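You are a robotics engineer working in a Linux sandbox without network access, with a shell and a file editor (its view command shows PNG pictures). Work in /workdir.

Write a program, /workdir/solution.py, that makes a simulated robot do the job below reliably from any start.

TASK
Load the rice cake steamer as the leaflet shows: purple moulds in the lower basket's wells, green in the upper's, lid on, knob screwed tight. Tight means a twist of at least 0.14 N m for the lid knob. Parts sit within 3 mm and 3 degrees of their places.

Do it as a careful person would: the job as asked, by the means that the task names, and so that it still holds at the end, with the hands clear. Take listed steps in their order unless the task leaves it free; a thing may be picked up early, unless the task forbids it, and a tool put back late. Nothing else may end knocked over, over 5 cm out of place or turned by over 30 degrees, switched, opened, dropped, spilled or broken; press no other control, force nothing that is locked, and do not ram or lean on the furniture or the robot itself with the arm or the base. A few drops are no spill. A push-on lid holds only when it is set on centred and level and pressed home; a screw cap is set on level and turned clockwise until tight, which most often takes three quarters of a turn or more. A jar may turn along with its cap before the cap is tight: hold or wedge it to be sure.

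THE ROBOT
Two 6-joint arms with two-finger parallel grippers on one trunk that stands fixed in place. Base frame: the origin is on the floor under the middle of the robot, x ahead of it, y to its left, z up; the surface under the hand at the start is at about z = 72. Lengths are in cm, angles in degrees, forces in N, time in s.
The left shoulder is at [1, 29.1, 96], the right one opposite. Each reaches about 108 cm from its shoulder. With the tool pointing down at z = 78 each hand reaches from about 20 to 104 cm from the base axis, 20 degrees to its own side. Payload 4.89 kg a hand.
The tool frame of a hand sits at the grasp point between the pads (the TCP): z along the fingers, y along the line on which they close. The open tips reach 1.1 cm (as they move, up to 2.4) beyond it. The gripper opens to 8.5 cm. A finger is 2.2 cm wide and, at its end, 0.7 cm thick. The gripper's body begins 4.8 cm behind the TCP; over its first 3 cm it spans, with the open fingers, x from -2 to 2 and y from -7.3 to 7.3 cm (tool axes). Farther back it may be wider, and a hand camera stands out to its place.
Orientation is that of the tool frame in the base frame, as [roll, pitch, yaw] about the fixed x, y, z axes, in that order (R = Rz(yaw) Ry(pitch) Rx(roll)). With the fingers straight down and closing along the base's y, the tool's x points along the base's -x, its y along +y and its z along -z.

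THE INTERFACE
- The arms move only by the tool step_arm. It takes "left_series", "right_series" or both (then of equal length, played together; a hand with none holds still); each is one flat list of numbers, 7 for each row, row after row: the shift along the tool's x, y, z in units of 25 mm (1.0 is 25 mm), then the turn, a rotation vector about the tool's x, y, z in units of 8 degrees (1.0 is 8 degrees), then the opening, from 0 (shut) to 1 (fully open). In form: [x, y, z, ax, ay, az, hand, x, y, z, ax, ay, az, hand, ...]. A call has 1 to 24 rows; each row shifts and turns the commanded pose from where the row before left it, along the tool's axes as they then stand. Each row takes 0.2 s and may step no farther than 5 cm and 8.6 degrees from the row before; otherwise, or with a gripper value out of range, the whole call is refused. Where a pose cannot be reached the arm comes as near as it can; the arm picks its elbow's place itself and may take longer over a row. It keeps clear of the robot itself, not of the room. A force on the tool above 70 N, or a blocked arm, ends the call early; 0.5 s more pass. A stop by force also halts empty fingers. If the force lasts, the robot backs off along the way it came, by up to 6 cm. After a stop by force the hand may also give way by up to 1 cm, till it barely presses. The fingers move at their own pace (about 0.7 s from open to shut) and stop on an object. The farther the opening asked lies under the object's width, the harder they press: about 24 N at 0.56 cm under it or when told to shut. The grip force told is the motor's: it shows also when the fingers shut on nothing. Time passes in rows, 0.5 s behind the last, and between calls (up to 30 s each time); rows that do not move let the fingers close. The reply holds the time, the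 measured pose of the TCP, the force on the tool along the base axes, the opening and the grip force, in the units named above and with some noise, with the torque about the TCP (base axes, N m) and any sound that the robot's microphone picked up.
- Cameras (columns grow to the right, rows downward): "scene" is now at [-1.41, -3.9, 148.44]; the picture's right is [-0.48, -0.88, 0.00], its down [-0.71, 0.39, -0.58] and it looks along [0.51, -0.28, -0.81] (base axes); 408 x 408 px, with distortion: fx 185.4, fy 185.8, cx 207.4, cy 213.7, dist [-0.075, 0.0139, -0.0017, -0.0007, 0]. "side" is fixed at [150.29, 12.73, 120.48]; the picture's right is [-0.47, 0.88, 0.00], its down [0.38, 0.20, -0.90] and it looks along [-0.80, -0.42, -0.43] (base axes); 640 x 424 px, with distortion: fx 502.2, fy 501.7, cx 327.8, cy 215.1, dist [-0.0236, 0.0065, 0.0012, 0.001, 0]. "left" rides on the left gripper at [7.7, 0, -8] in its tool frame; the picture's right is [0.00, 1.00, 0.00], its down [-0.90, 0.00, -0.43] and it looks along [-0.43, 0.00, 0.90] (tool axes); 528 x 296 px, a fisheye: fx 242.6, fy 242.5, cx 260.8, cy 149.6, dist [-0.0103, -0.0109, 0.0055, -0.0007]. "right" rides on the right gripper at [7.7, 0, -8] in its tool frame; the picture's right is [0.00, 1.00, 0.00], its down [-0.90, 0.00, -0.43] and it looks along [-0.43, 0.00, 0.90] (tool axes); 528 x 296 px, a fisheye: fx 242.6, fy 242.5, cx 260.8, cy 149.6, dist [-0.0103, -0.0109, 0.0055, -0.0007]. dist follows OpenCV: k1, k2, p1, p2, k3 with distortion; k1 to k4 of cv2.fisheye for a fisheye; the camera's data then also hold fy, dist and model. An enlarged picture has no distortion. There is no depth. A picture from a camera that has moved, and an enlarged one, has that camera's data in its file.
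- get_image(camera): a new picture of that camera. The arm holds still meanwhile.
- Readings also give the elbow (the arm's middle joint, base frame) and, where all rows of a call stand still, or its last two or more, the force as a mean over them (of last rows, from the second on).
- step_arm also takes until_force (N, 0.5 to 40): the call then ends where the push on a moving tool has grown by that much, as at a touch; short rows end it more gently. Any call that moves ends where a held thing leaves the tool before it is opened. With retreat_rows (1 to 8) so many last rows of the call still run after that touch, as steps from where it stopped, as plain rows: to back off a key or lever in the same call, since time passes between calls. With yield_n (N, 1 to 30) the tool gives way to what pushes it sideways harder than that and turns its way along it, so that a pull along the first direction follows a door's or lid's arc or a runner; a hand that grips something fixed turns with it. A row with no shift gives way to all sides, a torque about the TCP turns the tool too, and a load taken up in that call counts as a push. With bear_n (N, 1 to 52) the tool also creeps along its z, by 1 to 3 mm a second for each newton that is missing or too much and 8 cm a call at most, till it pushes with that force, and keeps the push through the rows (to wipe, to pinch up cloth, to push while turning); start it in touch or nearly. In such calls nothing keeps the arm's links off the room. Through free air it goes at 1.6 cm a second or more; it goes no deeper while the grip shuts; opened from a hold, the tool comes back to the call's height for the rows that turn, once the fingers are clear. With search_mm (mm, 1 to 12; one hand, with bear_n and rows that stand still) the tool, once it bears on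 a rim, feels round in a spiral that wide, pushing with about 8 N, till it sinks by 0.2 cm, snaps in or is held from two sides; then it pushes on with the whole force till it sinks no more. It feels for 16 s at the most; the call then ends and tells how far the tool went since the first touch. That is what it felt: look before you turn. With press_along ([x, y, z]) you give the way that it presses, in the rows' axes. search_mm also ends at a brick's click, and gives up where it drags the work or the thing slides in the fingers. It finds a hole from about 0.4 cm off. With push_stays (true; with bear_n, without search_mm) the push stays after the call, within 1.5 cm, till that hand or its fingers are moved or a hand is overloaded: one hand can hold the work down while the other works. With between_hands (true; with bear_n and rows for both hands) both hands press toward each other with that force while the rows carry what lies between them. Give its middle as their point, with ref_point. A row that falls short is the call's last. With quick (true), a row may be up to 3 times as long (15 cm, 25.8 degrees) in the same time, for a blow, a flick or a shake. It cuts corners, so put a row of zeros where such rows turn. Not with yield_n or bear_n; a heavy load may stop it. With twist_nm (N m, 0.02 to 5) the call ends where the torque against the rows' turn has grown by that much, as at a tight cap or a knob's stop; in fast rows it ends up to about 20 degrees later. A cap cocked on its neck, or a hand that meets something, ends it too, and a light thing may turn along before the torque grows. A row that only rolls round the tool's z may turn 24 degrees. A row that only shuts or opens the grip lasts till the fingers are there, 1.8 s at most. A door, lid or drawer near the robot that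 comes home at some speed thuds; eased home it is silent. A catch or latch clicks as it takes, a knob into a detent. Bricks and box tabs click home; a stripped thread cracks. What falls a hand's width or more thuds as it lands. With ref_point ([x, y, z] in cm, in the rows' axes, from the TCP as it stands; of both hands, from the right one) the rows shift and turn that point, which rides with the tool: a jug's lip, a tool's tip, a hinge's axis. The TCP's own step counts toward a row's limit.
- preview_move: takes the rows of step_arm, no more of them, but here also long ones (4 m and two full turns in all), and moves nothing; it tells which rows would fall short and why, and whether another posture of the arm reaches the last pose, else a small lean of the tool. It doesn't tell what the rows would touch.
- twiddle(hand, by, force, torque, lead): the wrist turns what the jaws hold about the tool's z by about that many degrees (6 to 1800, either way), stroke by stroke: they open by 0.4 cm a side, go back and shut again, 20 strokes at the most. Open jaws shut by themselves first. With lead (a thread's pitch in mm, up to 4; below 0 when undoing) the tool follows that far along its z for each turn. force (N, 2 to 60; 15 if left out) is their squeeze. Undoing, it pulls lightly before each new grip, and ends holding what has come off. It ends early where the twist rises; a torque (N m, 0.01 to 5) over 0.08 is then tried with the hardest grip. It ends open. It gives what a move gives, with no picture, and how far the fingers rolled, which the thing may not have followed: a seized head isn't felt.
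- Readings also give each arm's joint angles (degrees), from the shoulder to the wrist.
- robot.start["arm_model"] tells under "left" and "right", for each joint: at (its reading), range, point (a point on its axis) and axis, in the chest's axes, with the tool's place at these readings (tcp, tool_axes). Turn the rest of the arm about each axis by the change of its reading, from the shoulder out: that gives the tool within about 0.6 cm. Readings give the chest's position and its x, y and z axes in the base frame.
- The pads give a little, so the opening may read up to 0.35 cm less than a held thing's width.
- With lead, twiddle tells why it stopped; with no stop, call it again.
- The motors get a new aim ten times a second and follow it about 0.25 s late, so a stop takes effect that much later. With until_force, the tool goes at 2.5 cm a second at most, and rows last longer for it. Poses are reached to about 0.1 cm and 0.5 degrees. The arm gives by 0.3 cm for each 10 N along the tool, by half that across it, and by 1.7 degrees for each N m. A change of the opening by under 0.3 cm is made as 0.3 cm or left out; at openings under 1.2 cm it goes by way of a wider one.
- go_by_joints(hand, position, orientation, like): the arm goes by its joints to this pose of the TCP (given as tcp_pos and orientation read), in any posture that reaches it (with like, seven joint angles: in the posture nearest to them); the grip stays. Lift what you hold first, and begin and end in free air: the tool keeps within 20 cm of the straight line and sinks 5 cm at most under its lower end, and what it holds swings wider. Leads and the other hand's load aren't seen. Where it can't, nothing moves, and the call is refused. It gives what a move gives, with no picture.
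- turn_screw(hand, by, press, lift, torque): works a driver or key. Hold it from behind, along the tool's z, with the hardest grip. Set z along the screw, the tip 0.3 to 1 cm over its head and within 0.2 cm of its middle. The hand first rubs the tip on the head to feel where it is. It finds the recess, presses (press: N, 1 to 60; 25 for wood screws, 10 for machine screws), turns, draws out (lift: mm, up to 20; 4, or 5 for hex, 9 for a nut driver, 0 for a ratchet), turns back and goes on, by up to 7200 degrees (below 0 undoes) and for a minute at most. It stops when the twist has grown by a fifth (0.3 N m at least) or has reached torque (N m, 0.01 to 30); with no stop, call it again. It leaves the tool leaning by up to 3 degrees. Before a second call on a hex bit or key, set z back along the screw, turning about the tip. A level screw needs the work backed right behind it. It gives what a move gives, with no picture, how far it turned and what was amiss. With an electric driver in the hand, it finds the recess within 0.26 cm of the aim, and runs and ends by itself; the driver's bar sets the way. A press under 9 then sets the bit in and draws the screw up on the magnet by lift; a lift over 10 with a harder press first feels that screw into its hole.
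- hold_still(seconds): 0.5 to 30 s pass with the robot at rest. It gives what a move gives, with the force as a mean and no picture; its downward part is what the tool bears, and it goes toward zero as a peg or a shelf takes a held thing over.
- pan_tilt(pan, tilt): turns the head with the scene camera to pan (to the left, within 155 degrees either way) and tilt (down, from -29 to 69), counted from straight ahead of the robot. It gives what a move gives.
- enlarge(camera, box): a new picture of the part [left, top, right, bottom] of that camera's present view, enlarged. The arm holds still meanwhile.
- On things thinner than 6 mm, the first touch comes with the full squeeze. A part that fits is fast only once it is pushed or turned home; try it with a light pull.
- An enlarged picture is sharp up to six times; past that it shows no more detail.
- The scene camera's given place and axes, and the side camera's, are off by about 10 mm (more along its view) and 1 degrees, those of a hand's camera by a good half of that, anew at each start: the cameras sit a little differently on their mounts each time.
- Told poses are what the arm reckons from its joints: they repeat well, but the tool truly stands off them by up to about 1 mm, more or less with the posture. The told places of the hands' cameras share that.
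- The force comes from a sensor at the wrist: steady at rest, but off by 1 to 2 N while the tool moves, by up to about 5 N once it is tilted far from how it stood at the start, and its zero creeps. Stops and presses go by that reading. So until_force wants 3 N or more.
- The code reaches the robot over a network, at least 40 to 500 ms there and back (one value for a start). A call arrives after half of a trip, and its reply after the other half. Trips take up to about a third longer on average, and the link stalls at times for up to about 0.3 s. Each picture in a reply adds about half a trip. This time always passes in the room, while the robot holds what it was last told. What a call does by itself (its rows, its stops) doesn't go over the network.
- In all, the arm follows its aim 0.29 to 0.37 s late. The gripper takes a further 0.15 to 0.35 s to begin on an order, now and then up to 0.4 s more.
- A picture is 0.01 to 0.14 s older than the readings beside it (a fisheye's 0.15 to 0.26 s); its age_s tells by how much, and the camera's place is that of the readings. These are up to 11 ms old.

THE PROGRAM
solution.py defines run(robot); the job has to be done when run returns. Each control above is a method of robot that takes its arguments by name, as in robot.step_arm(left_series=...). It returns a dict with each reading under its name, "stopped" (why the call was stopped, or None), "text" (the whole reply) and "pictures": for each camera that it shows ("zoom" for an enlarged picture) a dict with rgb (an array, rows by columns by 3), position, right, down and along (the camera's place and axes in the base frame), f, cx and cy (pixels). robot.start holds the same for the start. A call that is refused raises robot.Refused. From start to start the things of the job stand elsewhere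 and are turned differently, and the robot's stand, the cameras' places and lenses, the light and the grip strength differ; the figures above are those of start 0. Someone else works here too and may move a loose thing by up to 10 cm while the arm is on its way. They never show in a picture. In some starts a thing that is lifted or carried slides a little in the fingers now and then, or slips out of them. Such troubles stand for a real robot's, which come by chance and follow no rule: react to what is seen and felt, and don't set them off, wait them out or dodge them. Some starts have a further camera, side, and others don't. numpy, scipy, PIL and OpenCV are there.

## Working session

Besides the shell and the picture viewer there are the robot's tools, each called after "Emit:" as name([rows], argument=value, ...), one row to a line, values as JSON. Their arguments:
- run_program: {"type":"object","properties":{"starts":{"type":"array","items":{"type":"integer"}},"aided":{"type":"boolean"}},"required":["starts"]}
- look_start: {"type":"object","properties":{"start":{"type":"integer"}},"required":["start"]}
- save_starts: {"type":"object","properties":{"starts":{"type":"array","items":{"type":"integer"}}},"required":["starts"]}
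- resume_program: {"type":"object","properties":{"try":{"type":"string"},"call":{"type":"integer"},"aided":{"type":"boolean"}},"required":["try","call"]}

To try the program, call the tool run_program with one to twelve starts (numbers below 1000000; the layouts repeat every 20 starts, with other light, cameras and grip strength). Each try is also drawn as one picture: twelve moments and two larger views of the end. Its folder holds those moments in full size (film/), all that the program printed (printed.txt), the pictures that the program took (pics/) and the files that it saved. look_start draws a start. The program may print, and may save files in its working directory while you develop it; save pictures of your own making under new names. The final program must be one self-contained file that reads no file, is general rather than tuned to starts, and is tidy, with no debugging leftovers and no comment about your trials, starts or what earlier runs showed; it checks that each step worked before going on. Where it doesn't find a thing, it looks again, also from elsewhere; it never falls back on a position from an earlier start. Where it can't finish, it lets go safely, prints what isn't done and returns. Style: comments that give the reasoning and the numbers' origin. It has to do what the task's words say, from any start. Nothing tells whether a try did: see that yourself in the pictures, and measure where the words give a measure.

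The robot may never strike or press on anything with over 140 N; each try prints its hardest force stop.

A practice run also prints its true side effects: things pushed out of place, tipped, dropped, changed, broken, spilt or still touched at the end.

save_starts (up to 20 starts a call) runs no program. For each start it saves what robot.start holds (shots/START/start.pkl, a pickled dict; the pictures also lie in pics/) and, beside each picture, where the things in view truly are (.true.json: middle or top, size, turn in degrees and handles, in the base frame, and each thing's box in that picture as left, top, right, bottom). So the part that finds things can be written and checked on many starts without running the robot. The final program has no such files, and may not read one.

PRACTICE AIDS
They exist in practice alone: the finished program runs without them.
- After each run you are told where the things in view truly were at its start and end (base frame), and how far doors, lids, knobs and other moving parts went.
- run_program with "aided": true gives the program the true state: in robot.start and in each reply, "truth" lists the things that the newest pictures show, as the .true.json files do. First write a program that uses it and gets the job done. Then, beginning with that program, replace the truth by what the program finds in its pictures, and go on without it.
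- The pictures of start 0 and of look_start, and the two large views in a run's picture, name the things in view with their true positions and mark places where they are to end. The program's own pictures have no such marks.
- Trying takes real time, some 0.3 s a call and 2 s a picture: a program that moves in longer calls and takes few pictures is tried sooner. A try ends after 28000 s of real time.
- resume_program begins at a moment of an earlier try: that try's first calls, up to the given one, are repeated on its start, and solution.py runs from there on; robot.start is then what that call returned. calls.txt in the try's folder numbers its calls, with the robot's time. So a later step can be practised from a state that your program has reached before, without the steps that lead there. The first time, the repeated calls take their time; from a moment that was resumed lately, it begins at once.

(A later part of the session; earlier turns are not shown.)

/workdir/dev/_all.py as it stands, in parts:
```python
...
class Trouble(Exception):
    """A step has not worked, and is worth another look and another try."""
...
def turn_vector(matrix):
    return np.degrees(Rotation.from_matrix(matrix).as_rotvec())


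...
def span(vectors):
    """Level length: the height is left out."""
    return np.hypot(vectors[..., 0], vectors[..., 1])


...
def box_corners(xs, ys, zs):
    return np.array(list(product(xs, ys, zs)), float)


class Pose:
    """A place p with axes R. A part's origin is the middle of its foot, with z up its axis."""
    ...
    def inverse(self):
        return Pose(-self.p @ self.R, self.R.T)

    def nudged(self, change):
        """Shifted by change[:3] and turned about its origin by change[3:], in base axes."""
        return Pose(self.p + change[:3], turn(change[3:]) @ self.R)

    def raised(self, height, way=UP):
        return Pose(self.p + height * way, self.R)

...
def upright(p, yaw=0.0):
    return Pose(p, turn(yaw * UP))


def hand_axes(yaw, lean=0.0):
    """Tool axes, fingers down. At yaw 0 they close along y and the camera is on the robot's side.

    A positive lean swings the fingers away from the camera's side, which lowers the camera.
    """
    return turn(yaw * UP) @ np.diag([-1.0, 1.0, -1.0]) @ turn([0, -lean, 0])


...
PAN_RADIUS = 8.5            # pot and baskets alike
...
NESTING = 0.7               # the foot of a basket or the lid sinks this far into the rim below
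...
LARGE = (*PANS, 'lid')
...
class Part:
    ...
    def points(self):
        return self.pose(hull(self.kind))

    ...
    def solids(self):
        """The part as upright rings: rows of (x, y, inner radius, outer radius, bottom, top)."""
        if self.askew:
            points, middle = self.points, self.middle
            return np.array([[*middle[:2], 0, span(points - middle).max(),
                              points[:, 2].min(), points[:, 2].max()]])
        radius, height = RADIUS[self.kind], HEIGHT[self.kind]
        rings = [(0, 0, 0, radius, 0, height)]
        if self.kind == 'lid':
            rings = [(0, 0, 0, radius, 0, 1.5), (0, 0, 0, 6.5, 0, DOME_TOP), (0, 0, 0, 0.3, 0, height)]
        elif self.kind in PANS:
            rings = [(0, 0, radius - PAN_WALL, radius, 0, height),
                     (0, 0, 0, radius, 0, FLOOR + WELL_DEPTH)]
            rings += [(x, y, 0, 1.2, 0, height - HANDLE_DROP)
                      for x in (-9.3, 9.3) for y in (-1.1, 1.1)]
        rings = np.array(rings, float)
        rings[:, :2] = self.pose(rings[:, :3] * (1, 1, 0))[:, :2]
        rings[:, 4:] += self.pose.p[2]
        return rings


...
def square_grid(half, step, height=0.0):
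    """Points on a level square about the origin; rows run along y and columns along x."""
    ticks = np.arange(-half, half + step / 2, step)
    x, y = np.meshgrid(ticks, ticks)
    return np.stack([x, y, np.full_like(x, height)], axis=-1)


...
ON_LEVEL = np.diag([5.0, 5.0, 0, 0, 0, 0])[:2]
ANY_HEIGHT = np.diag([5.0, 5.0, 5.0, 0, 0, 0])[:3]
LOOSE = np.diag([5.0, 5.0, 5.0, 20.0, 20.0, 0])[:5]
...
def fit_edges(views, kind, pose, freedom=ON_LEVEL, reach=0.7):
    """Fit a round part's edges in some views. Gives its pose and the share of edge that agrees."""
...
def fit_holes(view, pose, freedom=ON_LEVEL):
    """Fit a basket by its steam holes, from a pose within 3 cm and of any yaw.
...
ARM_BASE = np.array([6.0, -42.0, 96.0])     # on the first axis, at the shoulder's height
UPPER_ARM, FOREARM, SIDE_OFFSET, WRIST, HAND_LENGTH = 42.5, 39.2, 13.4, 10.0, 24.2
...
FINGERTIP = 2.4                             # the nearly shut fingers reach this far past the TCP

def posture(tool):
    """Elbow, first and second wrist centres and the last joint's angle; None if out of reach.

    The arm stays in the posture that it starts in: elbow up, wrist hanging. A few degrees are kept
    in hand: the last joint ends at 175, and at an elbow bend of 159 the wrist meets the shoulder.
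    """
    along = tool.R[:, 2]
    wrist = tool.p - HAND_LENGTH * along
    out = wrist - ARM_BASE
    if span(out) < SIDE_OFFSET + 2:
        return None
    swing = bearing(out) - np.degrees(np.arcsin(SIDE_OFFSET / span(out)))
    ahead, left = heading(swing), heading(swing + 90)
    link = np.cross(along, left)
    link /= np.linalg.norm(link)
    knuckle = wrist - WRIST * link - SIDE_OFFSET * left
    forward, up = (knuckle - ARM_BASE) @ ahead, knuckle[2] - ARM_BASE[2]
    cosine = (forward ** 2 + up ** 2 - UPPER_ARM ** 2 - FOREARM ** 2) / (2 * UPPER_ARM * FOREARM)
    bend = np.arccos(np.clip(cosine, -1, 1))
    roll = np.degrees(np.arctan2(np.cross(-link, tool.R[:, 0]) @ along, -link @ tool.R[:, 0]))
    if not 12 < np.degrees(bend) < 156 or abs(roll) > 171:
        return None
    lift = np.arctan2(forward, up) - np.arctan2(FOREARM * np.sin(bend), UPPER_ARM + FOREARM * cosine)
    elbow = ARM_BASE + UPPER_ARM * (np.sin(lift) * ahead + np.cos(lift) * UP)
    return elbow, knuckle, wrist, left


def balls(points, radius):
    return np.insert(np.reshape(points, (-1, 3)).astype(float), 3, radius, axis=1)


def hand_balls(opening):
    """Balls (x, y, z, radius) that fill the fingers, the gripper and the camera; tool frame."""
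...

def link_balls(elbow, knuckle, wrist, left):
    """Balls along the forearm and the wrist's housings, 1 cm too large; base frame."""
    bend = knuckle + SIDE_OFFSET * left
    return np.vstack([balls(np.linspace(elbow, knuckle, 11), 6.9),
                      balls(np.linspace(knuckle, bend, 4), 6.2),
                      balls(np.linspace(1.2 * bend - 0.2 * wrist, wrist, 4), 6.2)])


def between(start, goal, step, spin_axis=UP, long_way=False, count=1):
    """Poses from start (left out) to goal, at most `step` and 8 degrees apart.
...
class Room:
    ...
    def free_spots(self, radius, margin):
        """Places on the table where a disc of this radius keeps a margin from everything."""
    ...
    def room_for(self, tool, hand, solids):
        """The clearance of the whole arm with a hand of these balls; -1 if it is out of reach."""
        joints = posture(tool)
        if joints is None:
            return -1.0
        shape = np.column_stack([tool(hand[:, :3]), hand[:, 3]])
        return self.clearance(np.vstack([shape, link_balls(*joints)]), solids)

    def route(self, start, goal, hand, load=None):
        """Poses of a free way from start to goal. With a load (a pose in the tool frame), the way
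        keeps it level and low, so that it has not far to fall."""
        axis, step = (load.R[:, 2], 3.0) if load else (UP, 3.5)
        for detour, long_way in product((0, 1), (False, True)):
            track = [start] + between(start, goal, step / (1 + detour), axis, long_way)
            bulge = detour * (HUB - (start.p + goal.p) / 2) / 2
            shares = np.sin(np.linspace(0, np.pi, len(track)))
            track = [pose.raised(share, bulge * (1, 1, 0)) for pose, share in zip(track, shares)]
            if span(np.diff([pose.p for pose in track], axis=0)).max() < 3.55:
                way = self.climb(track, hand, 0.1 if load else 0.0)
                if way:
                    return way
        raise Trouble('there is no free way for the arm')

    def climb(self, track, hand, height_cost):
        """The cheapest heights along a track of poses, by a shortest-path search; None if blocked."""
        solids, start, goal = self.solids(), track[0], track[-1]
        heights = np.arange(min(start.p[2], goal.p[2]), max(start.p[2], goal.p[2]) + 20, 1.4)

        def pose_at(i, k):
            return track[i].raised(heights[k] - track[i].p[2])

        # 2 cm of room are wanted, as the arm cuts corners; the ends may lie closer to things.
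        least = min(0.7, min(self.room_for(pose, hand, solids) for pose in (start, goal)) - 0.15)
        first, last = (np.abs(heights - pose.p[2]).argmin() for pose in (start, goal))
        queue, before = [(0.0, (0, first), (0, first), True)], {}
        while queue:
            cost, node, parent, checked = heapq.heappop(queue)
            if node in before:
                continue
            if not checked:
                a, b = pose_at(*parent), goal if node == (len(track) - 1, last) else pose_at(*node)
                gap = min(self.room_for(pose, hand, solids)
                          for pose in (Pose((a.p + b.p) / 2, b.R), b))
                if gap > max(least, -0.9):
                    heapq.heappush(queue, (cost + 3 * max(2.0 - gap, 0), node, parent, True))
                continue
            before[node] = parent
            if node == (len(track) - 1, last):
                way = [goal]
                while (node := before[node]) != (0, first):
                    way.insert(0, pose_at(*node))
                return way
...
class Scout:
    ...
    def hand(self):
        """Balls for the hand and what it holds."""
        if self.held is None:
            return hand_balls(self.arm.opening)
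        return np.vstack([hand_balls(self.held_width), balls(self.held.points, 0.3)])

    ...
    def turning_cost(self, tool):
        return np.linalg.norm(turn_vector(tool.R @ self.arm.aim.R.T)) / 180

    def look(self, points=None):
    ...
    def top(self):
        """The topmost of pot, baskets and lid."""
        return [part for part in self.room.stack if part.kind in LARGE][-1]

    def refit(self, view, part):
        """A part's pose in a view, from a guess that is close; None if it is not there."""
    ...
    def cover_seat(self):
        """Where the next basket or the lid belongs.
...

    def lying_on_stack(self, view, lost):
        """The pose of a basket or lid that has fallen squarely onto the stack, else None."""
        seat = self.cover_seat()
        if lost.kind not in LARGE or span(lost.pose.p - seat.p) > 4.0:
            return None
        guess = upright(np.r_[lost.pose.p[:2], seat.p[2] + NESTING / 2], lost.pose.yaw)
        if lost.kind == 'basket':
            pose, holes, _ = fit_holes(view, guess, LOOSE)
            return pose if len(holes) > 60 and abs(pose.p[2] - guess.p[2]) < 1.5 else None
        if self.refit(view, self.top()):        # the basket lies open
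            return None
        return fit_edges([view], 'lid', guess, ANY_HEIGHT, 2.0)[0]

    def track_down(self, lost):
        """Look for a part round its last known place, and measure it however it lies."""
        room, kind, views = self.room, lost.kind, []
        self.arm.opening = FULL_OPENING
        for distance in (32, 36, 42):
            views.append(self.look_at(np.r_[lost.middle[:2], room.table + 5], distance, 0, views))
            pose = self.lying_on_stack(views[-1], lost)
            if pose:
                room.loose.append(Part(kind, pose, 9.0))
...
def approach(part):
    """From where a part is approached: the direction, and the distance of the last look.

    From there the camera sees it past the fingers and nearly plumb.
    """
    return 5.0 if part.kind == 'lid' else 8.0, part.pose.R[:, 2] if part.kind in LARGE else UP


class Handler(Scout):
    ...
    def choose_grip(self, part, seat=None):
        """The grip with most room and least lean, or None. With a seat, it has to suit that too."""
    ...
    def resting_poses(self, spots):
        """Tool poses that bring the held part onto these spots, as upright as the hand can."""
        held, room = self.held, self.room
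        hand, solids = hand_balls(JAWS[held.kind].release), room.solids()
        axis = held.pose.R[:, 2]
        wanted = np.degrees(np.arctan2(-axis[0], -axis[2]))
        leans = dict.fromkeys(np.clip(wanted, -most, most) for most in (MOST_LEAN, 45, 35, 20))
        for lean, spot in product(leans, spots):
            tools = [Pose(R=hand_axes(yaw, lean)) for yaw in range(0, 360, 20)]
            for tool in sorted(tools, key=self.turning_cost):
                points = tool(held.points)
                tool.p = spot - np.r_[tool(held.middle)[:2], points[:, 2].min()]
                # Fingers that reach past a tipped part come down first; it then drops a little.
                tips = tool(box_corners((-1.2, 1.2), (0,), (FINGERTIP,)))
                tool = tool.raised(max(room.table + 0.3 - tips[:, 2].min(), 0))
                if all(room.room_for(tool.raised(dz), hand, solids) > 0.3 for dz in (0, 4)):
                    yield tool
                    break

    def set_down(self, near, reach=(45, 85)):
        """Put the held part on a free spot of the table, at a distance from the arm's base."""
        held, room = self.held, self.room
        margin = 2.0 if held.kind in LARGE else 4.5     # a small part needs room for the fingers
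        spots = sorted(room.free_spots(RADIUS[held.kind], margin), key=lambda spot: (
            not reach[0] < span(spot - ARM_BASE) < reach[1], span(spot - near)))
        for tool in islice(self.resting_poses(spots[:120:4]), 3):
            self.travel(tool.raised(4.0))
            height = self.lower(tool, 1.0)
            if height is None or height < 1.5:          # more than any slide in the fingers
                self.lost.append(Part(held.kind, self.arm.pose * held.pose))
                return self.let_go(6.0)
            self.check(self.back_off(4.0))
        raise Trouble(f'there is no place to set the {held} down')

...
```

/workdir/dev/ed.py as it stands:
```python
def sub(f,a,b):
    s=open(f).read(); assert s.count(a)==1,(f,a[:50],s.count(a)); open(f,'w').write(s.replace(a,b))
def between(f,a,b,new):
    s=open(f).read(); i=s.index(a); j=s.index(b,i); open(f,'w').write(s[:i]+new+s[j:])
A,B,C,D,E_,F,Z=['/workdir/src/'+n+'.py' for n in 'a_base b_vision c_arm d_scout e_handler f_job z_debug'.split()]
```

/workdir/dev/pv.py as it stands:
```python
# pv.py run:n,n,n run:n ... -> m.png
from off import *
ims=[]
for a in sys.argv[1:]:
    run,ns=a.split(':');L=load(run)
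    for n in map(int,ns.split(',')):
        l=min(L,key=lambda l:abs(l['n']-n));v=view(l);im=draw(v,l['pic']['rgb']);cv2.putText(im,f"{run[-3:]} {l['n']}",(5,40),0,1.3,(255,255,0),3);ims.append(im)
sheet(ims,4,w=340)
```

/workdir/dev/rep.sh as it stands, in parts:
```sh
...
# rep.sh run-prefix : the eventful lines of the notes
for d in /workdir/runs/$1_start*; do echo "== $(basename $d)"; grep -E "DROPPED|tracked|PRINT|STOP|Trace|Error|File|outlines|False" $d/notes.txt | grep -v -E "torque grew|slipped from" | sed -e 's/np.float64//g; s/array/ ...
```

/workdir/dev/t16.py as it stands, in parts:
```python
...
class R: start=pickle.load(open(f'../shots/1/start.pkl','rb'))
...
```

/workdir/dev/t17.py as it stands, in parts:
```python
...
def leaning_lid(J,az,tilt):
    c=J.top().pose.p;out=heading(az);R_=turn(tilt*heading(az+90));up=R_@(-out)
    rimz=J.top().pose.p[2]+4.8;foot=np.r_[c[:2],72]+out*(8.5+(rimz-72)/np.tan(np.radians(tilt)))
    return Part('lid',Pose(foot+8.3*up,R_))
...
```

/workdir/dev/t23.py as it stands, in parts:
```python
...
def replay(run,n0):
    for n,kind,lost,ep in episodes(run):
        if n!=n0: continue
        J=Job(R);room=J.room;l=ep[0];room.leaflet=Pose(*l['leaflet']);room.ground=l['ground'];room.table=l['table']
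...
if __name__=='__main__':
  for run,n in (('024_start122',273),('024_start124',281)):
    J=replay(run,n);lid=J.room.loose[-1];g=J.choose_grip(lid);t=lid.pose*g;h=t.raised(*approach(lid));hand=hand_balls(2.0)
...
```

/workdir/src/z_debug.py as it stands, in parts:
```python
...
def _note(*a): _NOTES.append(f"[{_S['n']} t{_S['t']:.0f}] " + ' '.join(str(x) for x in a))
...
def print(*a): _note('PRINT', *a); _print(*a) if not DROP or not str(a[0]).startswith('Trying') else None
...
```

```bash
cd /workdir/dev && cat > e9.py <<'EOF'
from ed import *
sub(A,"""            points, middle = self.points, self.middle
            return np.array([[*middle[:2], 0, span(points - middle).max(),
                              points[:, 2].min(), points[:, 2].max()]])
""","""            return np.array([[x, y, 0, 0.3, z - 0.3, z + 0.3] for x, y, z in self.points])
""")
sub(C,"""        for detour, long_way in product((0, 1), (False, True)):
""","""        # 2 cm of room are wanted, as the arm cuts corners; the ends may lie closer to things.
        ends = min(self.room_for(pose, hand, self.solids()) for pose in (start, goal))
        least = np.clip(ends - 0.15, -0.9, 0.7)
        for detour, long_way in product((0, 1), (False, True)):
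""")
sub(C,"""                way = self.climb(track, hand, 0.1 if load else 0.0)
                if way:
                    return way
        raise Trouble('there is no free way for the arm')

    def climb(self, track, hand, height_cost):""","""                way = self.climb(track, hand, least, 0.1 if load else 0.0)
                if way:
                    return way
        return self.grope(start, goal, hand, least, axis)

    def grope(self, start, goal, hand, least, axis):
        \"\"\"For tight corners: grow ways from both ends toward random poses till they meet.\"\"\"
        solids, chance = self.solids(), np.random.default_rng(0)
        from_start, from_goal = [[start]], [[goal]]

        def extend(ways, target):
            way = min(ways, key=lambda way: np.linalg.norm(way[-1].p - target.p)
                      + 20 * np.linalg.norm(way[-1].R - target.R))
            for pose in between(way[-1], target, 1.5, axis):
                if self.room_for(pose, hand, solids) < min(least + 0.2 * len(way) - 0.2, 1.5):
                    return None
                way = way + [pose]
                ways.append(way)
            return way

        for spread in np.linspace(0.3, 1.0, 600):
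            middle = between(start, goal, 99.0, axis)
            target = middle[chance.integers(len(middle))].raised(6 * spread)
            target = target.nudged(spread * chance.normal(0, (10, 10, 6, 25, 25, 40)))
            first, second = extend(from_start, target), extend(from_goal, target)
            if first and second:
                return first[1:] + second[-2::-1]
        raise Trouble('there is no free way for the arm')

    def climb(self, track, hand, least, height_cost):""")
sub(C,"""        # 2 cm of room are wanted, as the arm cuts corners; the ends may lie closer to things.
        least = min(0.7, min(self.room_for(pose, hand, solids) for pose in (start, goal)) - 0.15)
        first,""","""        first,""")
sub(C,"if gap > max(least, -0.9):","if gap > least:")
EOF
python3 e9.py && cat > t24.py <<'EOF'
from t23 import *
from t17 import leaning_lid
import _all
g0=Room.grope
def gr(s,*a):
    t=time.time()
    try: w=g0(s,*a);print(f'(grope {len(w)} {time.time()-t:.1f}s)',end=' ');return w
    except Trouble: print(f'(grope failed {time.time()-t:.1f}s)',end=' ');raise
Room.grope=gr
def trial(J,lid):
    J.held=None;g=J.choose_grip(lid)
    if g is None: print('no grip');return
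    t=lid.pose*g;h=t.raised(*approach(lid));hand=hand_balls(2.0);t0=time.time()
    try: print('to',len(J.room.route(J.arm.aim,h,hand)),end=' ')
    except Trouble: print('to FAIL',end=' ')
    J.room.loose.remove(lid);J.held=Part('lid',t.inverse()*lid.pose);J.held_width=0.55;a0=J.arm.aim
    rise=next((dz for dz in np.arange(4.5,0,-0.5) if posture(t.raised(dz))),0.0);J.arm.aim=t.raised(rise)
    spots=sorted(J.room.free_spots(8.55,2.0),key=lambda spot:(not 45<span(spot-ARM_BASE)<85,span(spot-lid.middle)))
    for tool in islice(J.resting_poses(spots[:120:4]),1):
        try: w=J.room.route(J.arm.aim,tool.raised(4),J.hand(),J.held.pose);print('rise',rise,'carry',len(w),'top',round(max(p.p[2] for p in w)),'tilt',round(max((p*J.held.pose).tilt for p in w)),end=' ')
        except Trouble: print('carry FAIL',end=' ')
    print(round(time.time()-t0,1));J.arm.aim=a0;J.room.loose.append(lid)
for run,n in (('024_start122',273),('024_start124',281)):
    J=replay(run,n);trial(J,J.room.loose[-1])
J.room.loose.pop()
for tilt in (66,74):
  for az in range(30,211,20):
    lid=leaning_lid(J,az,tilt);J.room.loose.append(lid);print(tilt,az,end=': ');trial(J,lid);J.room.loose.pop()
EOF
python3 t24.py
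```

```text
to 37 (grope failed 3.6s) carry FAIL 5.7
to 32 (grope failed 3.6s) carry FAIL 6.7
66 30: to 16 (grope 57 3.5s) rise 4.5 carry 57 top 91 tilt 67 5.0
66 50: to 30 rise 4.5 carry 12 top 91 tilt 59 2.5
66 70: to 32 rise 4.5 carry 49 top 93 tilt 65 3.7
66 90: to 8 rise 4.5 carry 12 top 92 tilt 59 0.7
66 110: to 7 rise 4.5 carry 12 top 92 tilt 59 0.7
66 130: to 7 rise 4.5 carry 12 top 92 tilt 59 0.6
66 150: to 7 rise 4.5 carry 12 top 91 tilt 59 0.7
66 170: to 8 rise 4.5 carry 11 top 91 tilt 59 0.8
66 190: to 9 rise 4.5 carry 10 top 90 tilt 59 0.8
66 210: to 10 rise 4.5 carry 11 top 90 tilt 59 0.9
74 30: no grip
74 50: to 31 rise 4.5 carry 14 top 91 tilt 68 2.8
74 70: to 32 (grope failed 3.9s) carry FAIL 6.5
74 90: to 9 rise 4.5 carry 13 top 92 tilt 67 0.8
74 110: to 8 rise 4.5 carry 13 top 92 tilt 67 0.8
74 130: to 8 rise 4.5 carry 13 top 92 tilt 67 0.7
74 150: to 7 rise 4.5 carry 13 top 91 tilt 67 0.7
74 170: to 8 rise 4.5 carry 12 top 91 tilt 67 0.8
74 190: to 13 rise 4.5 carry 11 top 90 tilt 67 1.1
74 210: to 10 rise 4.5 carry 12 top 91 tilt 67 0.9
```

```bash
cd /workdir/dev && cat > t25.py <<'EOF'
from t23 import *
import inspect,_all
src=inspect.getsource(_all.posture).replace("    if not 12 <","    return round(np.degrees(bend)),round(roll)\n    if not 12 <")
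g=dict(vars(_all));exec(src,g);P=g['posture']
for run,n in (('024_start122',273),('024_start124',281)):
    J=replay(run,n);lid=J.room.loose[-1];gp=J.choose_grip(lid);t=lid.pose*gp
    print(P(J.arm.aim),P(t),[P(t.raised(z)) for z in (2,4.5,8)],t.R[:,0])
    J.room.loose.pop();J.held=Part('lid',t.inverse()*lid.pose);J.held_width=0.55;J.arm.aim=t.raised(4.5)
    spots=sorted(J.room.free_spots(8.55,2.0),key=lambda spot:(not 45<span(spot-ARM_BASE)<85,span(spot-lid.middle)))
    for tool in islice(J.resting_poses(spots[:120:4]),1):
        print([P(p) for p in between(J.arm.aim,tool.raised(4),3.0,J.held.pose.R[:,2])])
EOF
python3 t25.py
```

```text
(45, 109) (41, -168) [(40, -168), (39, -168), (37, -168)] [ 0.92  0.19 -0.34]
[(46, -173), (52, -177), (58, 179), (63, 176), (68, 173), (72, 171), (76, 170), (80, 168), (83, 168)]
(91, 41) (43, -168) [(43, -168), (42, -168), (40, -168)] [ 0.89  0.21 -0.4 ]
[(48, -174), (54, -178), (60, 179), (65, 176), (70, 173), (74, 172), (79, 170), (83, 169), (86, 169), (89, 169)]
```

```bash
cd /workdir/dev && cat > e10.py <<'EOF'
from ed import *
sub(C,'''def posture(tool):
    """Elbow, first and second wrist centres and the last joint's angle; None if out of reach.
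''','''# The middles of the elbow and of the wrist's three joints, and the last joint's angle.
Posture = namedtuple('Posture', 'elbow knuckle heel wrist roll')


def posture(tool):
    """How the arm stands with its tool at a pose; None if that is out of reach.
''')
sub(C,"    return elbow, knuckle, wrist, left\n","    return Posture(elbow, knuckle, knuckle + SIDE_OFFSET * left, wrist, roll)\n")
between(C,"def link_balls(","def between(",'''def link_balls(arm):
    """Balls along the forearm and the wrist's housings, 1 cm too large; base frame."""
    return np.vstack([balls(np.linspace(arm.elbow, arm.knuckle, 11), 6.9),
                      balls(np.linspace(arm.knuckle, arm.heel, 4), 6.2),
                      balls(np.linspace(1.2 * arm.heel - 0.2 * arm.wrist, arm.wrist, 4), 6.2)])


''')
sub(C,"link_balls(*joints)","link_balls(joints)")
sub(D,"""        return np.linalg.norm(turn_vector(tool.R @ self.arm.aim.R.T)) / 180
""",'''        """In half turns. The last joint has ends, so it may have to go the long way round."""
        now, then = posture(self.arm.aim), posture(tool)
        roll = abs(then.roll - now.roll) if now and then else 0.0
        return max(np.linalg.norm(turn_vector(tool.R @ self.arm.aim.R.T)), roll) / 180
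''')
between(E_,"        for lean, spot in product(leans, spots):","    def set_down(",'''
        def resting(axes, spot):
            points = held.points @ axes.T
            tool = Pose(spot - np.r_[(axes @ held.middle)[:2], points[:, 2].min()], axes)
            # Fingers that reach past a tipped part come down first; it then drops a little.
            tips = tool(box_corners((-1.2, 1.2), (0,), (FINGERTIP,)))
            return tool.raised(max(room.table + 0.3 - tips[:, 2].min(), 0))

        for lean, spot in product(leans, spots):
            tools = [resting(hand_axes(yaw, lean), spot) for yaw in range(0, 360, 20)]
            for tool in sorted(tools, key=self.turning_cost):
                if all(room.room_for(tool.raised(dz), hand, solids) > 0.3 for dz in (0, 4)):
                    yield tool
                    break

''')
EOF
python3 e10.py && python3 t24.py
```

```text
to 36 rise 4.5 carry 12 top 93 tilt 58 1.6
to 30 rise 4.5 carry 13 top 93 tilt 66 2.6
66 30: to 16 (grope 57 3.8s) rise 4.5 carry 57 top 91 tilt 67 5.2
66 50: to 30 rise 4.5 carry 12 top 91 tilt 59 2.6
66 70: to 31 (grope 14 0.0s) rise 4.5 carry 14 top 88 tilt 58 2.5
66 90: to 8 rise 4.5 carry 12 top 92 tilt 59 0.7
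66 110: to 7 rise 4.5 carry 12 top 92 tilt 59 0.6
66 130: to 7 rise 4.5 carry 12 top 92 tilt 59 0.6
66 150: to 7 rise 4.5 carry 12 top 91 tilt 59 0.6
66 170: to 8 rise 4.5 carry 11 top 91 tilt 59 0.7
66 190: to 9 rise 4.5 carry 10 top 90 tilt 59 0.8
66 210: to 10 rise 4.5 carry 11 top 90 tilt 59 0.9
74 30: no grip
74 50: to 30 rise 4.5 carry 14 top 91 tilt 68 2.8
74 70: to 31 (grope 15 0.0s) rise 4.5 carry 15 top 88 tilt 66 2.7
74 90: to 9 rise 4.5 carry 13 top 92 tilt 67 0.8
74 110: to 8 rise 4.5 carry 13 top 92 tilt 67 0.7
74 130: to 8 rise 4.5 carry 13 top 92 tilt 67 0.7
74 150: to 7 rise 4.5 carry 13 top 91 tilt 67 0.7
74 170: to 8 rise 4.5 carry 12 top 91 tilt 67 0.8
74 190: to 13 rise 4.5 carry 11 top 90 tilt 67 1.2
74 210: to 10 rise 4.5 carry 12 top 91 tilt 67 0.9
```

```bash
cd /workdir/dev && grep -h -E "DROPPED lid|tracked lid|picked lid|PRINT" ../runs/024_start123/notes.txt ../runs/024_start120/notes.txt ../runs/024_start129/notes.txt | grep -v "slipped" | cut -c1-170 | head -40
```

```text
[130 t242] picked lid [108.76 -17.58  72.02] err [0.06 0.12 0.07] tilt 0.0/0 [-2.95  0.    4.68] 39.9 0.55
[146 t270] tracked lid [100.09 -18.65  74.02] -> [(array([100.02, -18.64,  73.97]), 'err [0.02 0.16 0.07] tilt 0.0/0')] 7
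[267 t486] picked lid [100.06 -18.68  72.02] err [0.06 0.12 0.07] tilt 0.0/0 [-1.97 -0.    5.22] 16.2 0.53
[271 t494] DROPPED lid 6 6 0 [ 72.05 -32.54  88.11]
[277 t503] tracked lid [ 72.06 -32.56  95.05] -> [(array([ 72.99, -31.29,  88.53]), 'err [-0.71 -1.59  1.03] tilt 0.0/0')] 2
[280 t510] PRINT Trying again: the lid was not felt where it was seen.
[284 t516] tracked lid [ 72.99 -31.29  88.53] -> [(array([ 73.59, -29.43,  87.62]), 'err [-0.01  0.07  0.12] tilt 0.0/0')] 2
[290 t528] picked lid [ 73.59 -29.43  85.67] err [-0.01  0.07  0.12] tilt 0.0/0 [-0.06  0.    5.31] 0.1 0.55
[292 t530] DROPPED lid 2 2 0 [ 72.04 -32.51  88.17]
[298 t538] tracked lid [ 72.04 -32.48  95.09] -> [(array([ 73.4 , -30.79,  89.35]), 'err [ 0.2  -0.49  1.85] tilt 0.0/0')] 2
[301 t546] PRINT Trying again: the lid was not felt where it was seen.
[305 t551] tracked lid [ 73.4  -30.79  89.35] -> [(array([ 73.43, -30.57,  89.15]), 'err [ 0.23 -0.27  1.65] tilt 0.0/0')] 2
[308 t558] PRINT Trying again: the lid was not felt where it was seen.
[312 t564] tracked lid [ 73.43 -30.57  89.15] -> [(array([ 73.47, -30.54,  88.94]), 'err [ 0.27 -0.24  1.44] tilt 0.0/0')] 2
[315 t571] PRINT Trying again: the lid was not felt where it was seen.
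[319 t576] tracked lid [ 73.47 -30.54  88.94] -> [(array([ 73.4 , -30.52,  88.99]), 'err [ 0.2  -0.22  1.49] tilt 0.0/0')] 2
[322 t584] PRINT Trying again: the lid was not felt where it was seen.
[326 t589] tracked lid [ 73.4  -30.52  88.99] -> [(array([ 73.43, -30.52,  88.95]), 'err [ 0.23 -0.22  1.45] tilt 0.0/0')] 2
[329 t596] PRINT Trying again: the lid was not felt where it was seen.
[333 t602] tracked lid [ 73.43 -30.52  88.95] -> [(array([ 73.46, -30.54,  88.93]), 'err [ 0.26 -0.24  1.43] tilt 0.0/0')] 2
[336 t609] PRINT Trying again: the lid was not felt where it was seen.
[340 t614] tracked lid [ 73.46 -30.54  88.93] -> [(array([ 73.52, -30.54,  88.86]), 'err [ 0.32 -0.24  1.36] tilt 0.0/0')] 2
[343 t622] PRINT Stopped: the lid was not felt where it was seen. Not done: the lid, the knob.
[89 t181] PRINT Trying again: the purple mould does not sit.
[140 t275] PRINT Trying again: the purple mould does not sit.
[190 t366] PRINT Trying again: the purple mould does not sit.
[241 t459] PRINT Trying again: the purple mould does not sit.
[292 t553] PRINT Trying again: the purple mould does not sit.
[343 t646] PRINT Trying again: the purple mould does not sit.
[393 t738] PRINT Trying again: the purple mould does not sit.
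[436 t829] PRINT Trying again: the pot was not found again.
[471 t901] PRINT Trying again: the pot was not found again.
[507 t978] PRINT Stopped: the pot was not found again. Not done: the purple moulds, the upper basket, the green moulds, the lid, the knob.
[132 t241] picked lid [107.71 -13.28  72.09] err [0.11 0.02 0.14] tilt 0.0/0 [-2.94  0.    4.59] 39.7 0.52
[148 t267] tracked lid [ 98.58 -13.74  74.05] -> [(array([ 98.57, -13.78,  74.04]), 'err [ 0.07 -0.08  0.14] tilt 0.0/0')] 8
[256 t448] picked lid [ 98.56 -13.8   72.09] err [ 0.06 -0.1   0.14] tilt 0.0/0 [-1.89  0.    5.19] 16.0 0.52
[260 t455] DROPPED lid 4 7 0 [ 74.19 -22.96  88.18]
[276 t478] tracked lid [ 74.15 -22.98  95.14] -> [(array([ 76.79, -17.28,  80.48]), 'err [ 0.19  0.12 -0.02] tilt 72.9/74')] 2
[282 t489] picked lid [ 76.1  -19.01  79.91] err [ 0.19  0.12 -0.02] tilt 72.9/74 [-2.48  0.    4.99] 27.9 0.56
[298 t518] tracked lid [ 82.04 -10.74  74.1 ] -> [(array([ 81.99, -10.71,  74.04]), 'err [ 0.09 -0.01  0.14] tilt 0.0/0')] 2
```

```bash
cd /workdir/dev && python3 pv.py 024_start123:277,284,298,305
```

```text
(no output)
```

View /workdir/m.png

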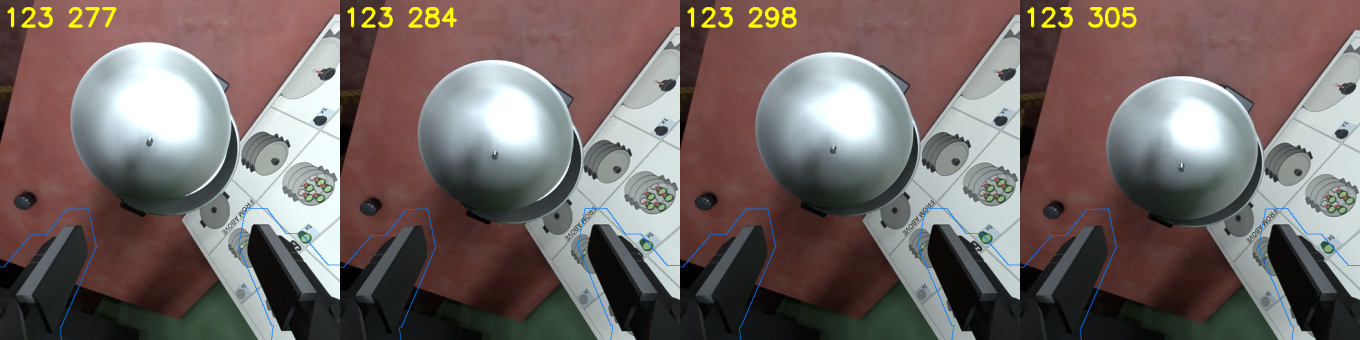

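```bash
cd /workdir/dev && cat > e11.py <<'EOF'
from ed import *
between(D,"    def lying_on_stack(","    def track_down(",'''    def lying_on_stack(self, view, lost):
        """The pose of a basket or lid that has fallen flat onto the stack, else None."""
        seat = self.cover_seat().raised(NESTING / 2)       # between seated and lying on the rim
        if lost.kind == 'basket' and span(lost.pose.p - seat.p) < 4.0:
            guess = upright(np.r_[lost.pose.p[:2], seat.p[2]], lost.pose.yaw)
            pose, holes, _ = fit_holes(view, guess, LOOSE)
            return pose if len(holes) > 60 and abs(pose.p[2] - seat.p[2]) < 1.5 else None
        if lost.kind == 'lid' and self.top().kind == 'basket' and not self.refit(view, self.top()):
            # The basket is covered. Its rim is another circle of steel, so the fits keep short.
            fits = [fit_edges([view], 'lid', seat * Pose(offset), ON_LEVEL, 0.6)
                    for offset in square_grid(6.0, 1.0).reshape(-1, 3)]
            pose, support = max(fits, key=lambda fit: fit[1])
            _note('  on stack', pose.p - seat.p, support)
            return pose if support > 0.6 else None
        return None

''')
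EOF
python3 e11.py && python3 t16.py -v 024_start123 2>&1 | cut -c1-140 | tail -22;  python3 t16.py 024_start12{1,2,4,9} 022_start8 2>&1 | grep " lid " | cut -c1-140
```

```text
        on stack [0.39 0.16 0.  ] 0.6111111111111112
024_start123 146 lid [ 72.46 -32.35  83.12] err [-27.54 -13.55   9.22] tilt 0.0 0 yaw  0.7 s
        refine green [ 30.66 -32.87  72.02] 0 -> [ 30.72 -32.98  71.99] 0.3 0.77
024_start123 237 green [ 30.72 -32.99  73.42] err [0.02 0.11 0.02] tilt 0.0 0 yaw  0.2 s
        on stack [1.67 2.93 0.  ] 0.4305555555555556
024_start123 277 lid NONE
        on stack [1.58 3.15 0.  ] 0.4583333333333333
024_start123 284 lid NONE
        on stack [1.2 2.2 0. ] 0.4722222222222222
024_start123 298 lid NONE
        on stack [1.18 2.21 0.  ] 0.5
024_start123 305 lid NONE
        on stack [1.18 2.21 0.  ] 0.4583333333333333
024_start123 312 lid NONE
        on stack [1.15 2.27 0.  ] 0.4861111111111111
024_start123 319 lid NONE
        on stack [1.18 2.25 0.  ] 0.4861111111111111
024_start123 326 lid NONE
        on stack [1.17 2.15 0.  ] 0.4722222222222222
024_start123 333 lid NONE
        on stack [1.18 2.2  0.  ] 0.4583333333333333
024_start123 340 lid NONE
024_start121 154 lid [100.07 -20.08  74.04] err [-0.03  0.02  0.14] tilt 0.0 0 yaw  0.3 s
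024_start121 277 lid [100.12 -20.09  74.04] err [0.02 0.01 0.14] tilt 0.0 0 yaw  0.2 s
024_start121 298 lid [ 99.88 -20.75  74.04] err [-0.02  0.05  0.14] tilt 0.0 0 yaw  0.2 s
024_start121 320 lid [ 91.72 -19.05  74.04] err [0.02 0.05 0.14] tilt 0.0 0 yaw  0.3 s
024_start121 347 lid [ 79.92 -17.67  74.04] err [0.02 0.03 0.14] tilt 0.0 0 yaw  0.3 s
024_start121 377 lid [ 77.53 -23.04  80.5 ] err [ 0.03  0.06 -0.  ] tilt 74.6 75 yaw  0.9 s
024_start121 400 lid [ 83.46 -17.13  74.04] err [-0.04  0.07  0.14] tilt 0.0 0 yaw  0.3 s
024_start122 146 lid [ 99.77 -18.83  74.02] err [ 0.07 -0.03  0.12] tilt 0.0 0 yaw  0.3 s
024_start122 273 lid [ 77.92 -21.54  80.2 ] err [ 0.12  0.06 -0.1 ] tilt 65.5 65 yaw  1.1 s
024_start124 259 lid NONE
024_start124 281 lid [ 77.21 -22.54  80.4 ] err [ 0.21  0.16 -0.1 ] tilt 73.7 75 yaw  1.2 s
024_start129 148 lid [ 98.57 -13.78  74.04] err [ 0.07 -0.08  0.14] tilt 0.0 0 yaw  0.3 s
024_start129 276 lid [ 76.79 -17.28  80.48] err [ 0.19  0.12 -0.02] tilt 72.9 74 yaw  1.1 s
024_start129 298 lid [ 81.99 -10.71  74.04] err [ 0.09 -0.01  0.14] tilt 0.0 0 yaw  0.4 s
024_start129 324 lid [ 78.64 -11.93  74.04] err [ 0.04 -0.03  0.14] tilt 0.0 0 yaw  0.4 s
024_start129 357 lid [ 86.73 -15.18  74.04] err [0.13 0.02 0.14] tilt 0.0 0 yaw  0.3 s
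022_start8 475 lid [ 84.95 -30.19  80.38] err [ 0.15 -0.09 -0.12] tilt 73.0 73 yaw  1.0 s
022_start8 489 lid [ 84.95 -30.24  80.4 ] err [ 0.15 -0.14 -0.1 ] tilt 72.6 73 yaw  1.1 s
022_start8 498 lid NONE
022_start8 506 lid NONE
022_start8 514 lid NONE
022_start8 531 lid [ 85.01 -30.19  80.39] err [ 0.21 -0.09 -0.11] tilt 72.7 73 yaw  0.8 s
022_start8 546 lid [ 84.93 -30.22  80.37] err [ 0.13 -0.12 -0.13] tilt 72.9 73 yaw  0.9 s
022_start8 555 lid NONE
022_start8 561 lid NONE
022_start8 569 lid NONE
022_start8 586 lid [ 84.97 -30.2   80.37] err [ 0.17 -0.1  -0.13] tilt 73.1 73 yaw  0.9 s
022_start8 601 lid [ 84.92 -30.25  80.36] err [ 0.12 -0.15 -0.14] tilt 73.0 73 yaw  0.9 s
022_start8 610 lid NONE
022_start8 618 lid NONE
022_start8 626 lid NONE
022_start8 643 lid [ 84.96 -30.16  80.38] err [ 0.16 -0.06 -0.12] tilt 73.3 73 yaw  0.9 s
022_start8 652 lid NONE
022_start8 660 lid NONE
022_start8 669 lid NONE
022_start8 686 lid [ 84.93 -30.1   80.38] err [ 0.13 -0.   -0.12] tilt 73.2 73 yaw  0.8 s
022_start8 695 lid NONE
022_start8 701 lid NONE
022_start8 709 lid NONE
022_start8 726 lid [ 84.97 -30.18  80.36] err [ 0.17 -0.08 -0.14] tilt 73.0 73 yaw  0.9 s
022_start8 737 lid NONE
022_start8 743 lid NONE
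022_start8 751 lid NONE
022_start8 768 lid [ 85.06 -30.17  80.4 ] err [ 0.26 -0.07 -0.1 ] tilt 72.5 73 yaw  0.9 s
```

```bash
cd /workdir/dev && cat > e11.py <<'EOF'
from ed import *
between(D,"    def lying_on_stack(","    def track_down(",'''    def lying_on_stack(self, view, lost):
        """The pose of a basket or lid that has fallen flat onto the stack, else None."""
        seat = self.cover_seat().raised(NESTING / 2)       # between seated and lying on the rim
        if lost.kind not in LARGE or span(lost.pose.p - seat.p) > PAN_RADIUS:
            return None
        if lost.kind == 'basket':
            guess = upright(np.r_[lost.pose.p[:2], seat.p[2]], lost.pose.yaw)
            pose, holes, _ = fit_holes(view, guess, LOOSE)
            found = len(holes) > 60
        else:
            # The basket's rim is a circle of steel too, so many short fits beat one long one.
            fits = [fit_edges([view], 'lid', seat * Pose(offset), ANY_HEIGHT, 0.6)
                    for offset in square_grid(6.0, 1.0).reshape(-1, 3)]
            pose, support = max(fits, key=lambda fit: fit[1])
            _note('  on stack', pose.p - seat.p, support)
            found = support > 0.6 and (span(pose.p - seat.p) > 1 or not self.refit(view, self.top()))
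        return pose if found and abs(pose.p[2] - seat.p[2]) < 1.5 else None

''')
EOF
python3 e11.py && python3 t16.py -v 024_start123 2>&1 | cut -c1-140 | tail -18;  python3 t16.py -v 024_start12{1,2,4,9} 022_start{5,8} 2>&1 | grep -A1 "on stack" | cut -c1-140
```

```text
        on stack [1.6  2.88 0.42] 0.7361111111111112
024_start123 277 lid [ 73.64 -29.64  87.63] err [-0.06  0.06  0.13] tilt 0.0 0 yaw  2.7 s
        on stack [1.55 3.09 0.39] 0.7222222222222222
024_start123 284 lid [ 73.59 -29.43  87.61] err [-0.01  0.07  0.11] tilt 0.0 0 yaw  2.2 s
        on stack [1.14 2.29 0.37] 0.8472222222222222
024_start123 298 lid [ 73.18 -30.24  87.59] err [-0.02  0.06  0.09] tilt 0.0 0 yaw  2.5 s
        on stack [1.15 2.32 0.35] 0.8611111111111112
024_start123 305 lid [ 73.19 -30.2   87.56] err [-0.01  0.1   0.06] tilt 0.0 0 yaw  2.6 s
        on stack [1.14 2.32 0.37] 0.9027777777777778
024_start123 312 lid [ 73.18 -30.2   87.59] err [-0.02  0.1   0.09] tilt 0.0 0 yaw  2.6 s
        on stack [1.12 2.33 0.35] 0.9166666666666666
024_start123 319 lid [ 73.16 -30.19  87.56] err [-0.04  0.11  0.06] tilt 0.0 0 yaw  2.5 s
        on stack [1.14 2.32 0.38] 0.9027777777777778
024_start123 326 lid [ 73.19 -30.2   87.59] err [-0.01  0.1   0.09] tilt 0.0 0 yaw  2.6 s
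        on stack [1.15 2.31 0.38] 0.9027777777777778
024_start123 333 lid [ 73.19 -30.21  87.59] err [-0.01  0.09  0.09] tilt 0.0 0 yaw  2.5 s
        on stack [1.15 2.32 0.37] 0.9444444444444444
024_start123 340 lid [ 73.19 -30.2   87.59] err [-0.01  0.1   0.09] tilt 0.0 0 yaw  2.5 s
        on stack [-0.01 -0.07 -0.68] 0.5882352941176471
        refine lid [ 76.09 -25.09  72.09] 0 -> [ 75.34 -26.4   71.97] 33.5 0.13
--
        on stack [-0.01  0.09 -0.59] 0.7222222222222222
        refine lid [ 77.75 -20.36  72.07] 0 -> [ 77.82 -18.59  71.68] 25.4 0.0
--
        on stack [-0.07 -0.05 -0.65] 0.6056338028169014
024_start124 259 lid NONE
--
        on stack [-0.11 -0.04 -0.76] 0.6571428571428571
        refine lid [ 75.96 -19.99  72.09] 0 -> [ 75.2  -25.24  81.54] 3.9 0.21
--
        on stack [-0.01 -0.05 -0.79] 0.8333333333333334
        refine lid [ 83.92 -31.6   72.01] 0 -> [ 81.48 -31.48  76.2 ] 2.2 0.14
```

```bash
cd /workdir/dev && grep -E "^\[(3[0-9][0-9]|4[0-9][0-9]) " ../runs/024_start129/notes.txt | grep -v -E "refine|outlines" | sed -e 's/np.float64//g; s/array//g; s/  */ /g' | cut -c1-160 | head -50
```

```text
[300 t520] refit basket err [ 0.04 -0.06 0.09] tilt 0.0/0 yaw -0.7
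[302 t523] refit lid err [ 0.02 -0.04 0.14] tilt 0.0/0
[307 t532] picked lid [ 81.92 -10.74 72.09] err [ 0.02 -0.04 0.14] tilt 0.0/0 [-0.01 0. 5.29] 0.2 0.56
[309 t536] STOP ['heard: thud'] [75.63, -19.36, 93.49] 2.6
[310 t537] DROPPED lid 2 6 0 [ 75.64 -19.37 88.2 ]
[312 t540] PRINT Trying again: the lid slipped from the fingers.
[324 t557] tracked lid [ 75.66 -19.37 95.16] -> [(([ 78.64, -11.93, 74.04]), 'err [ 0.04 -0.03 0.14] tilt 0.0/0')] 2
[326 t559] refit basket err [ 0.04 -0.1 0.09] tilt 0.0/0 yaw -0.7
[328 t562] refit lid err [-0.02 -0.04 0.14] tilt 0.0/0
[333 t571] picked lid [ 78.58 -11.94 72.09] err [-0.02 -0.04 0.14] tilt 0.0/0 [-0.09 0. 5.26] 0.0 0.56
[335 t573] held lid False [-0.09 0. 5.26] 0.0 err [0.24 0.23 0.16] tilt 0.5/14
[337 t575] held lid True [0.14 0.1 5.44] 5.9 err [-0.04 0. 0.02] tilt 5.9/6
[339 t578] lowered 3.84 [0.04 0. 3.84] [1.2 0.9 1.2]
[340 t579] PRINT Trying again: the lid does not sit.
[345 t591] lowered 0.4 [-0.05 0.04 0.4 ] [ 0.1 -0.2 1.3]
[357 t606] tracked lid [ 86.54 -15.21 74.43] -> [(([ 86.73, -15.18, 74.04]), 'err [0.13 0.02 0.14] tilt 0.0/0')] 2
[359 t609] refit basket err [ 0.02 -0.02 0.09] tilt 0.0/0 yaw -0.1
[361 t612] refit lid err [ 0.2 -0.05 0.14] tilt 0.0/0
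[366 t621] picked lid [ 86.8 -15.25 72.09] err [ 0.2 -0.05 0.14] tilt 0.0/0 [0.05 0. 5.28] 0.1 0.56
[369 t626] held lid True [0.1 0.06 5.3 ] 0.3 err [ 0.05 -0.02 0.09] tilt 0.3/0
[372 t631] lowered 0.02 [-0.02 0.04 0.02] [ 0.3 -0.3 -0.1]
[376 t636] refit lid err [ 0.06 -0.04 0.04] tilt 0.0/0
[378 t637] refit lid err [ 0.03 -0. 0.04] tilt 0.0/0
[385 t649] picked knob [ 31.11 -34.01 72.09] err [ 0.11 -0.01 0.04] tilt 0.0/0 [ 0.43 -0. 3.58] 11.9 3.2
[388 t656] DROPPED knob 13 33 0 [ 47.69 -33.09 76.62]
[390 t659] PRINT Trying again: the knob slipped from the fingers.
[401 t678] tracked knob [ 47.72 -33.1 82.93] -> [(([ 46.01, -32.21, 72.77]), 'err [ 0.01 0.09 -0.73] tilt 5.8/70')] 1
[407 t689] picked knob [ 46.01 -32.07 71.43] err [ 0.01 0.09 -0.73] tilt 5.8/70 [-0.01 -0. 3.66] 0.3 3.4
[411 t697] lowered None [-0. -0.08 -0.58] [-0.3 0.3 -0.6]
[421 t712] tracked knob [ 50.57 -31.83 72.86] -> [(([ 50.42, -32.02, 73.03]), 'err [ 0.02 0.08 -0.47] tilt 28.3/70')] 1
[427 t727] picked knob [ 49.99 -31.54 71.84] err [ 0.02 0.08 -0.47] tilt 28.3/70 [ 0.32 -0.03 3.63] 10.1 3.64
[431 t736] lowered -0.25 [-0.04 -0. -0.25] [ 0.2 0. -0.9]
[441 t750] tracked knob [ 50.55 -31.76 73.2 ] -> [(([ 50.18, -31.68, 73.28]), 'err [-0.02 0.02 -0.32] tilt 9.3/90')] 1
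[447 t762] picked knob [ 50.21 -31.9 71.95] err [-0.02 0.02 -0.32] tilt 9.3/90 [-0.02 0.01 3.66] 2.9 3.28
[451 t769] lowered -0.19 [-0. 0.04 -0.19] [ 0.6 0.3 -0.3]
[462 t790] tracked knob [ 50.58 -31.71 73.26] -> [(([ 50.65, -32.06, 73.76]), 'err [0.15 0.04 0.26] tilt 156.5/72')] 1
[469 t807] picked knob [ 51.15 -32.24 75. ] err [0.15 0.04 0.26] tilt 156.5/72 [1.53 0. 1.58] 102.4 2.96
[469 t807] PRINT Trying again: there is no free way for the arm.
[470 t809] PRINT Trying again: there is no free way for the arm.
[471 t812] PRINT Trying again: there is no free way for the arm.
[472 t814] PRINT Trying again: there is no free way for the arm.
[475 t822] PRINT Trying again: the arm stopped (it fell short of its aim).
[476 t823] PRINT Trying again: the arm stopped (it fell short of its aim).
[477 t824] PRINT Trying again: the arm stopped (it fell short of its aim).
[478 t825] PRINT Trying again: the arm stopped (it fell short of its aim).
[479 t826] PRINT Stopped: the arm stopped (it fell short of its aim). Not done: the knob.
```

```bash
cd /workdir/dev && python3 pv.py 024_start129:326,335,337,359,369,376,378,462; sed -n '333,346p;466,480p' ../runs/024_start129/calls.txt | cut -c1-150; tail -5 ../runs/024_start129/printed.txt | cut -c1-300; ls ../runs/024_start129
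```

```text
333 570.6 s step_arm
334 573.1 s step_arm
335 573.2 s enlarge
336 574.6 s step_arm
337 574.7 s enlarge
338 575.9 s step_arm
339 578.0 s step_arm
340 579.3 s step_arm
341 580.8 s step_arm
342 584.8 s step_arm
343 585.9 s step_arm
344 587.6 s step_arm
345 590.7 s step_arm
346 592.0 s step_arm
466 803.2 s step_arm
467 804.3 s step_arm
468 805.6 s step_arm
469 807.1 s step_arm
470 809.3 s step_arm
471 811.7 s step_arm
472 814.3 s step_arm
473 817.0 s step_arm
474 820.8 s step_arm
475 821.7 s step_arm
476 823.0 s step_arm
477 823.9 s step_arm
478 824.8 s step_arm
479 825.7 s step_arm
480 826.6 s step_arm
Stopped: the arm stopped (it fell short of its aim). Not done: the knob.
calls.txt
film
film.png
log.pkl
notes.txt
pics
printed.txt
solution.py
```

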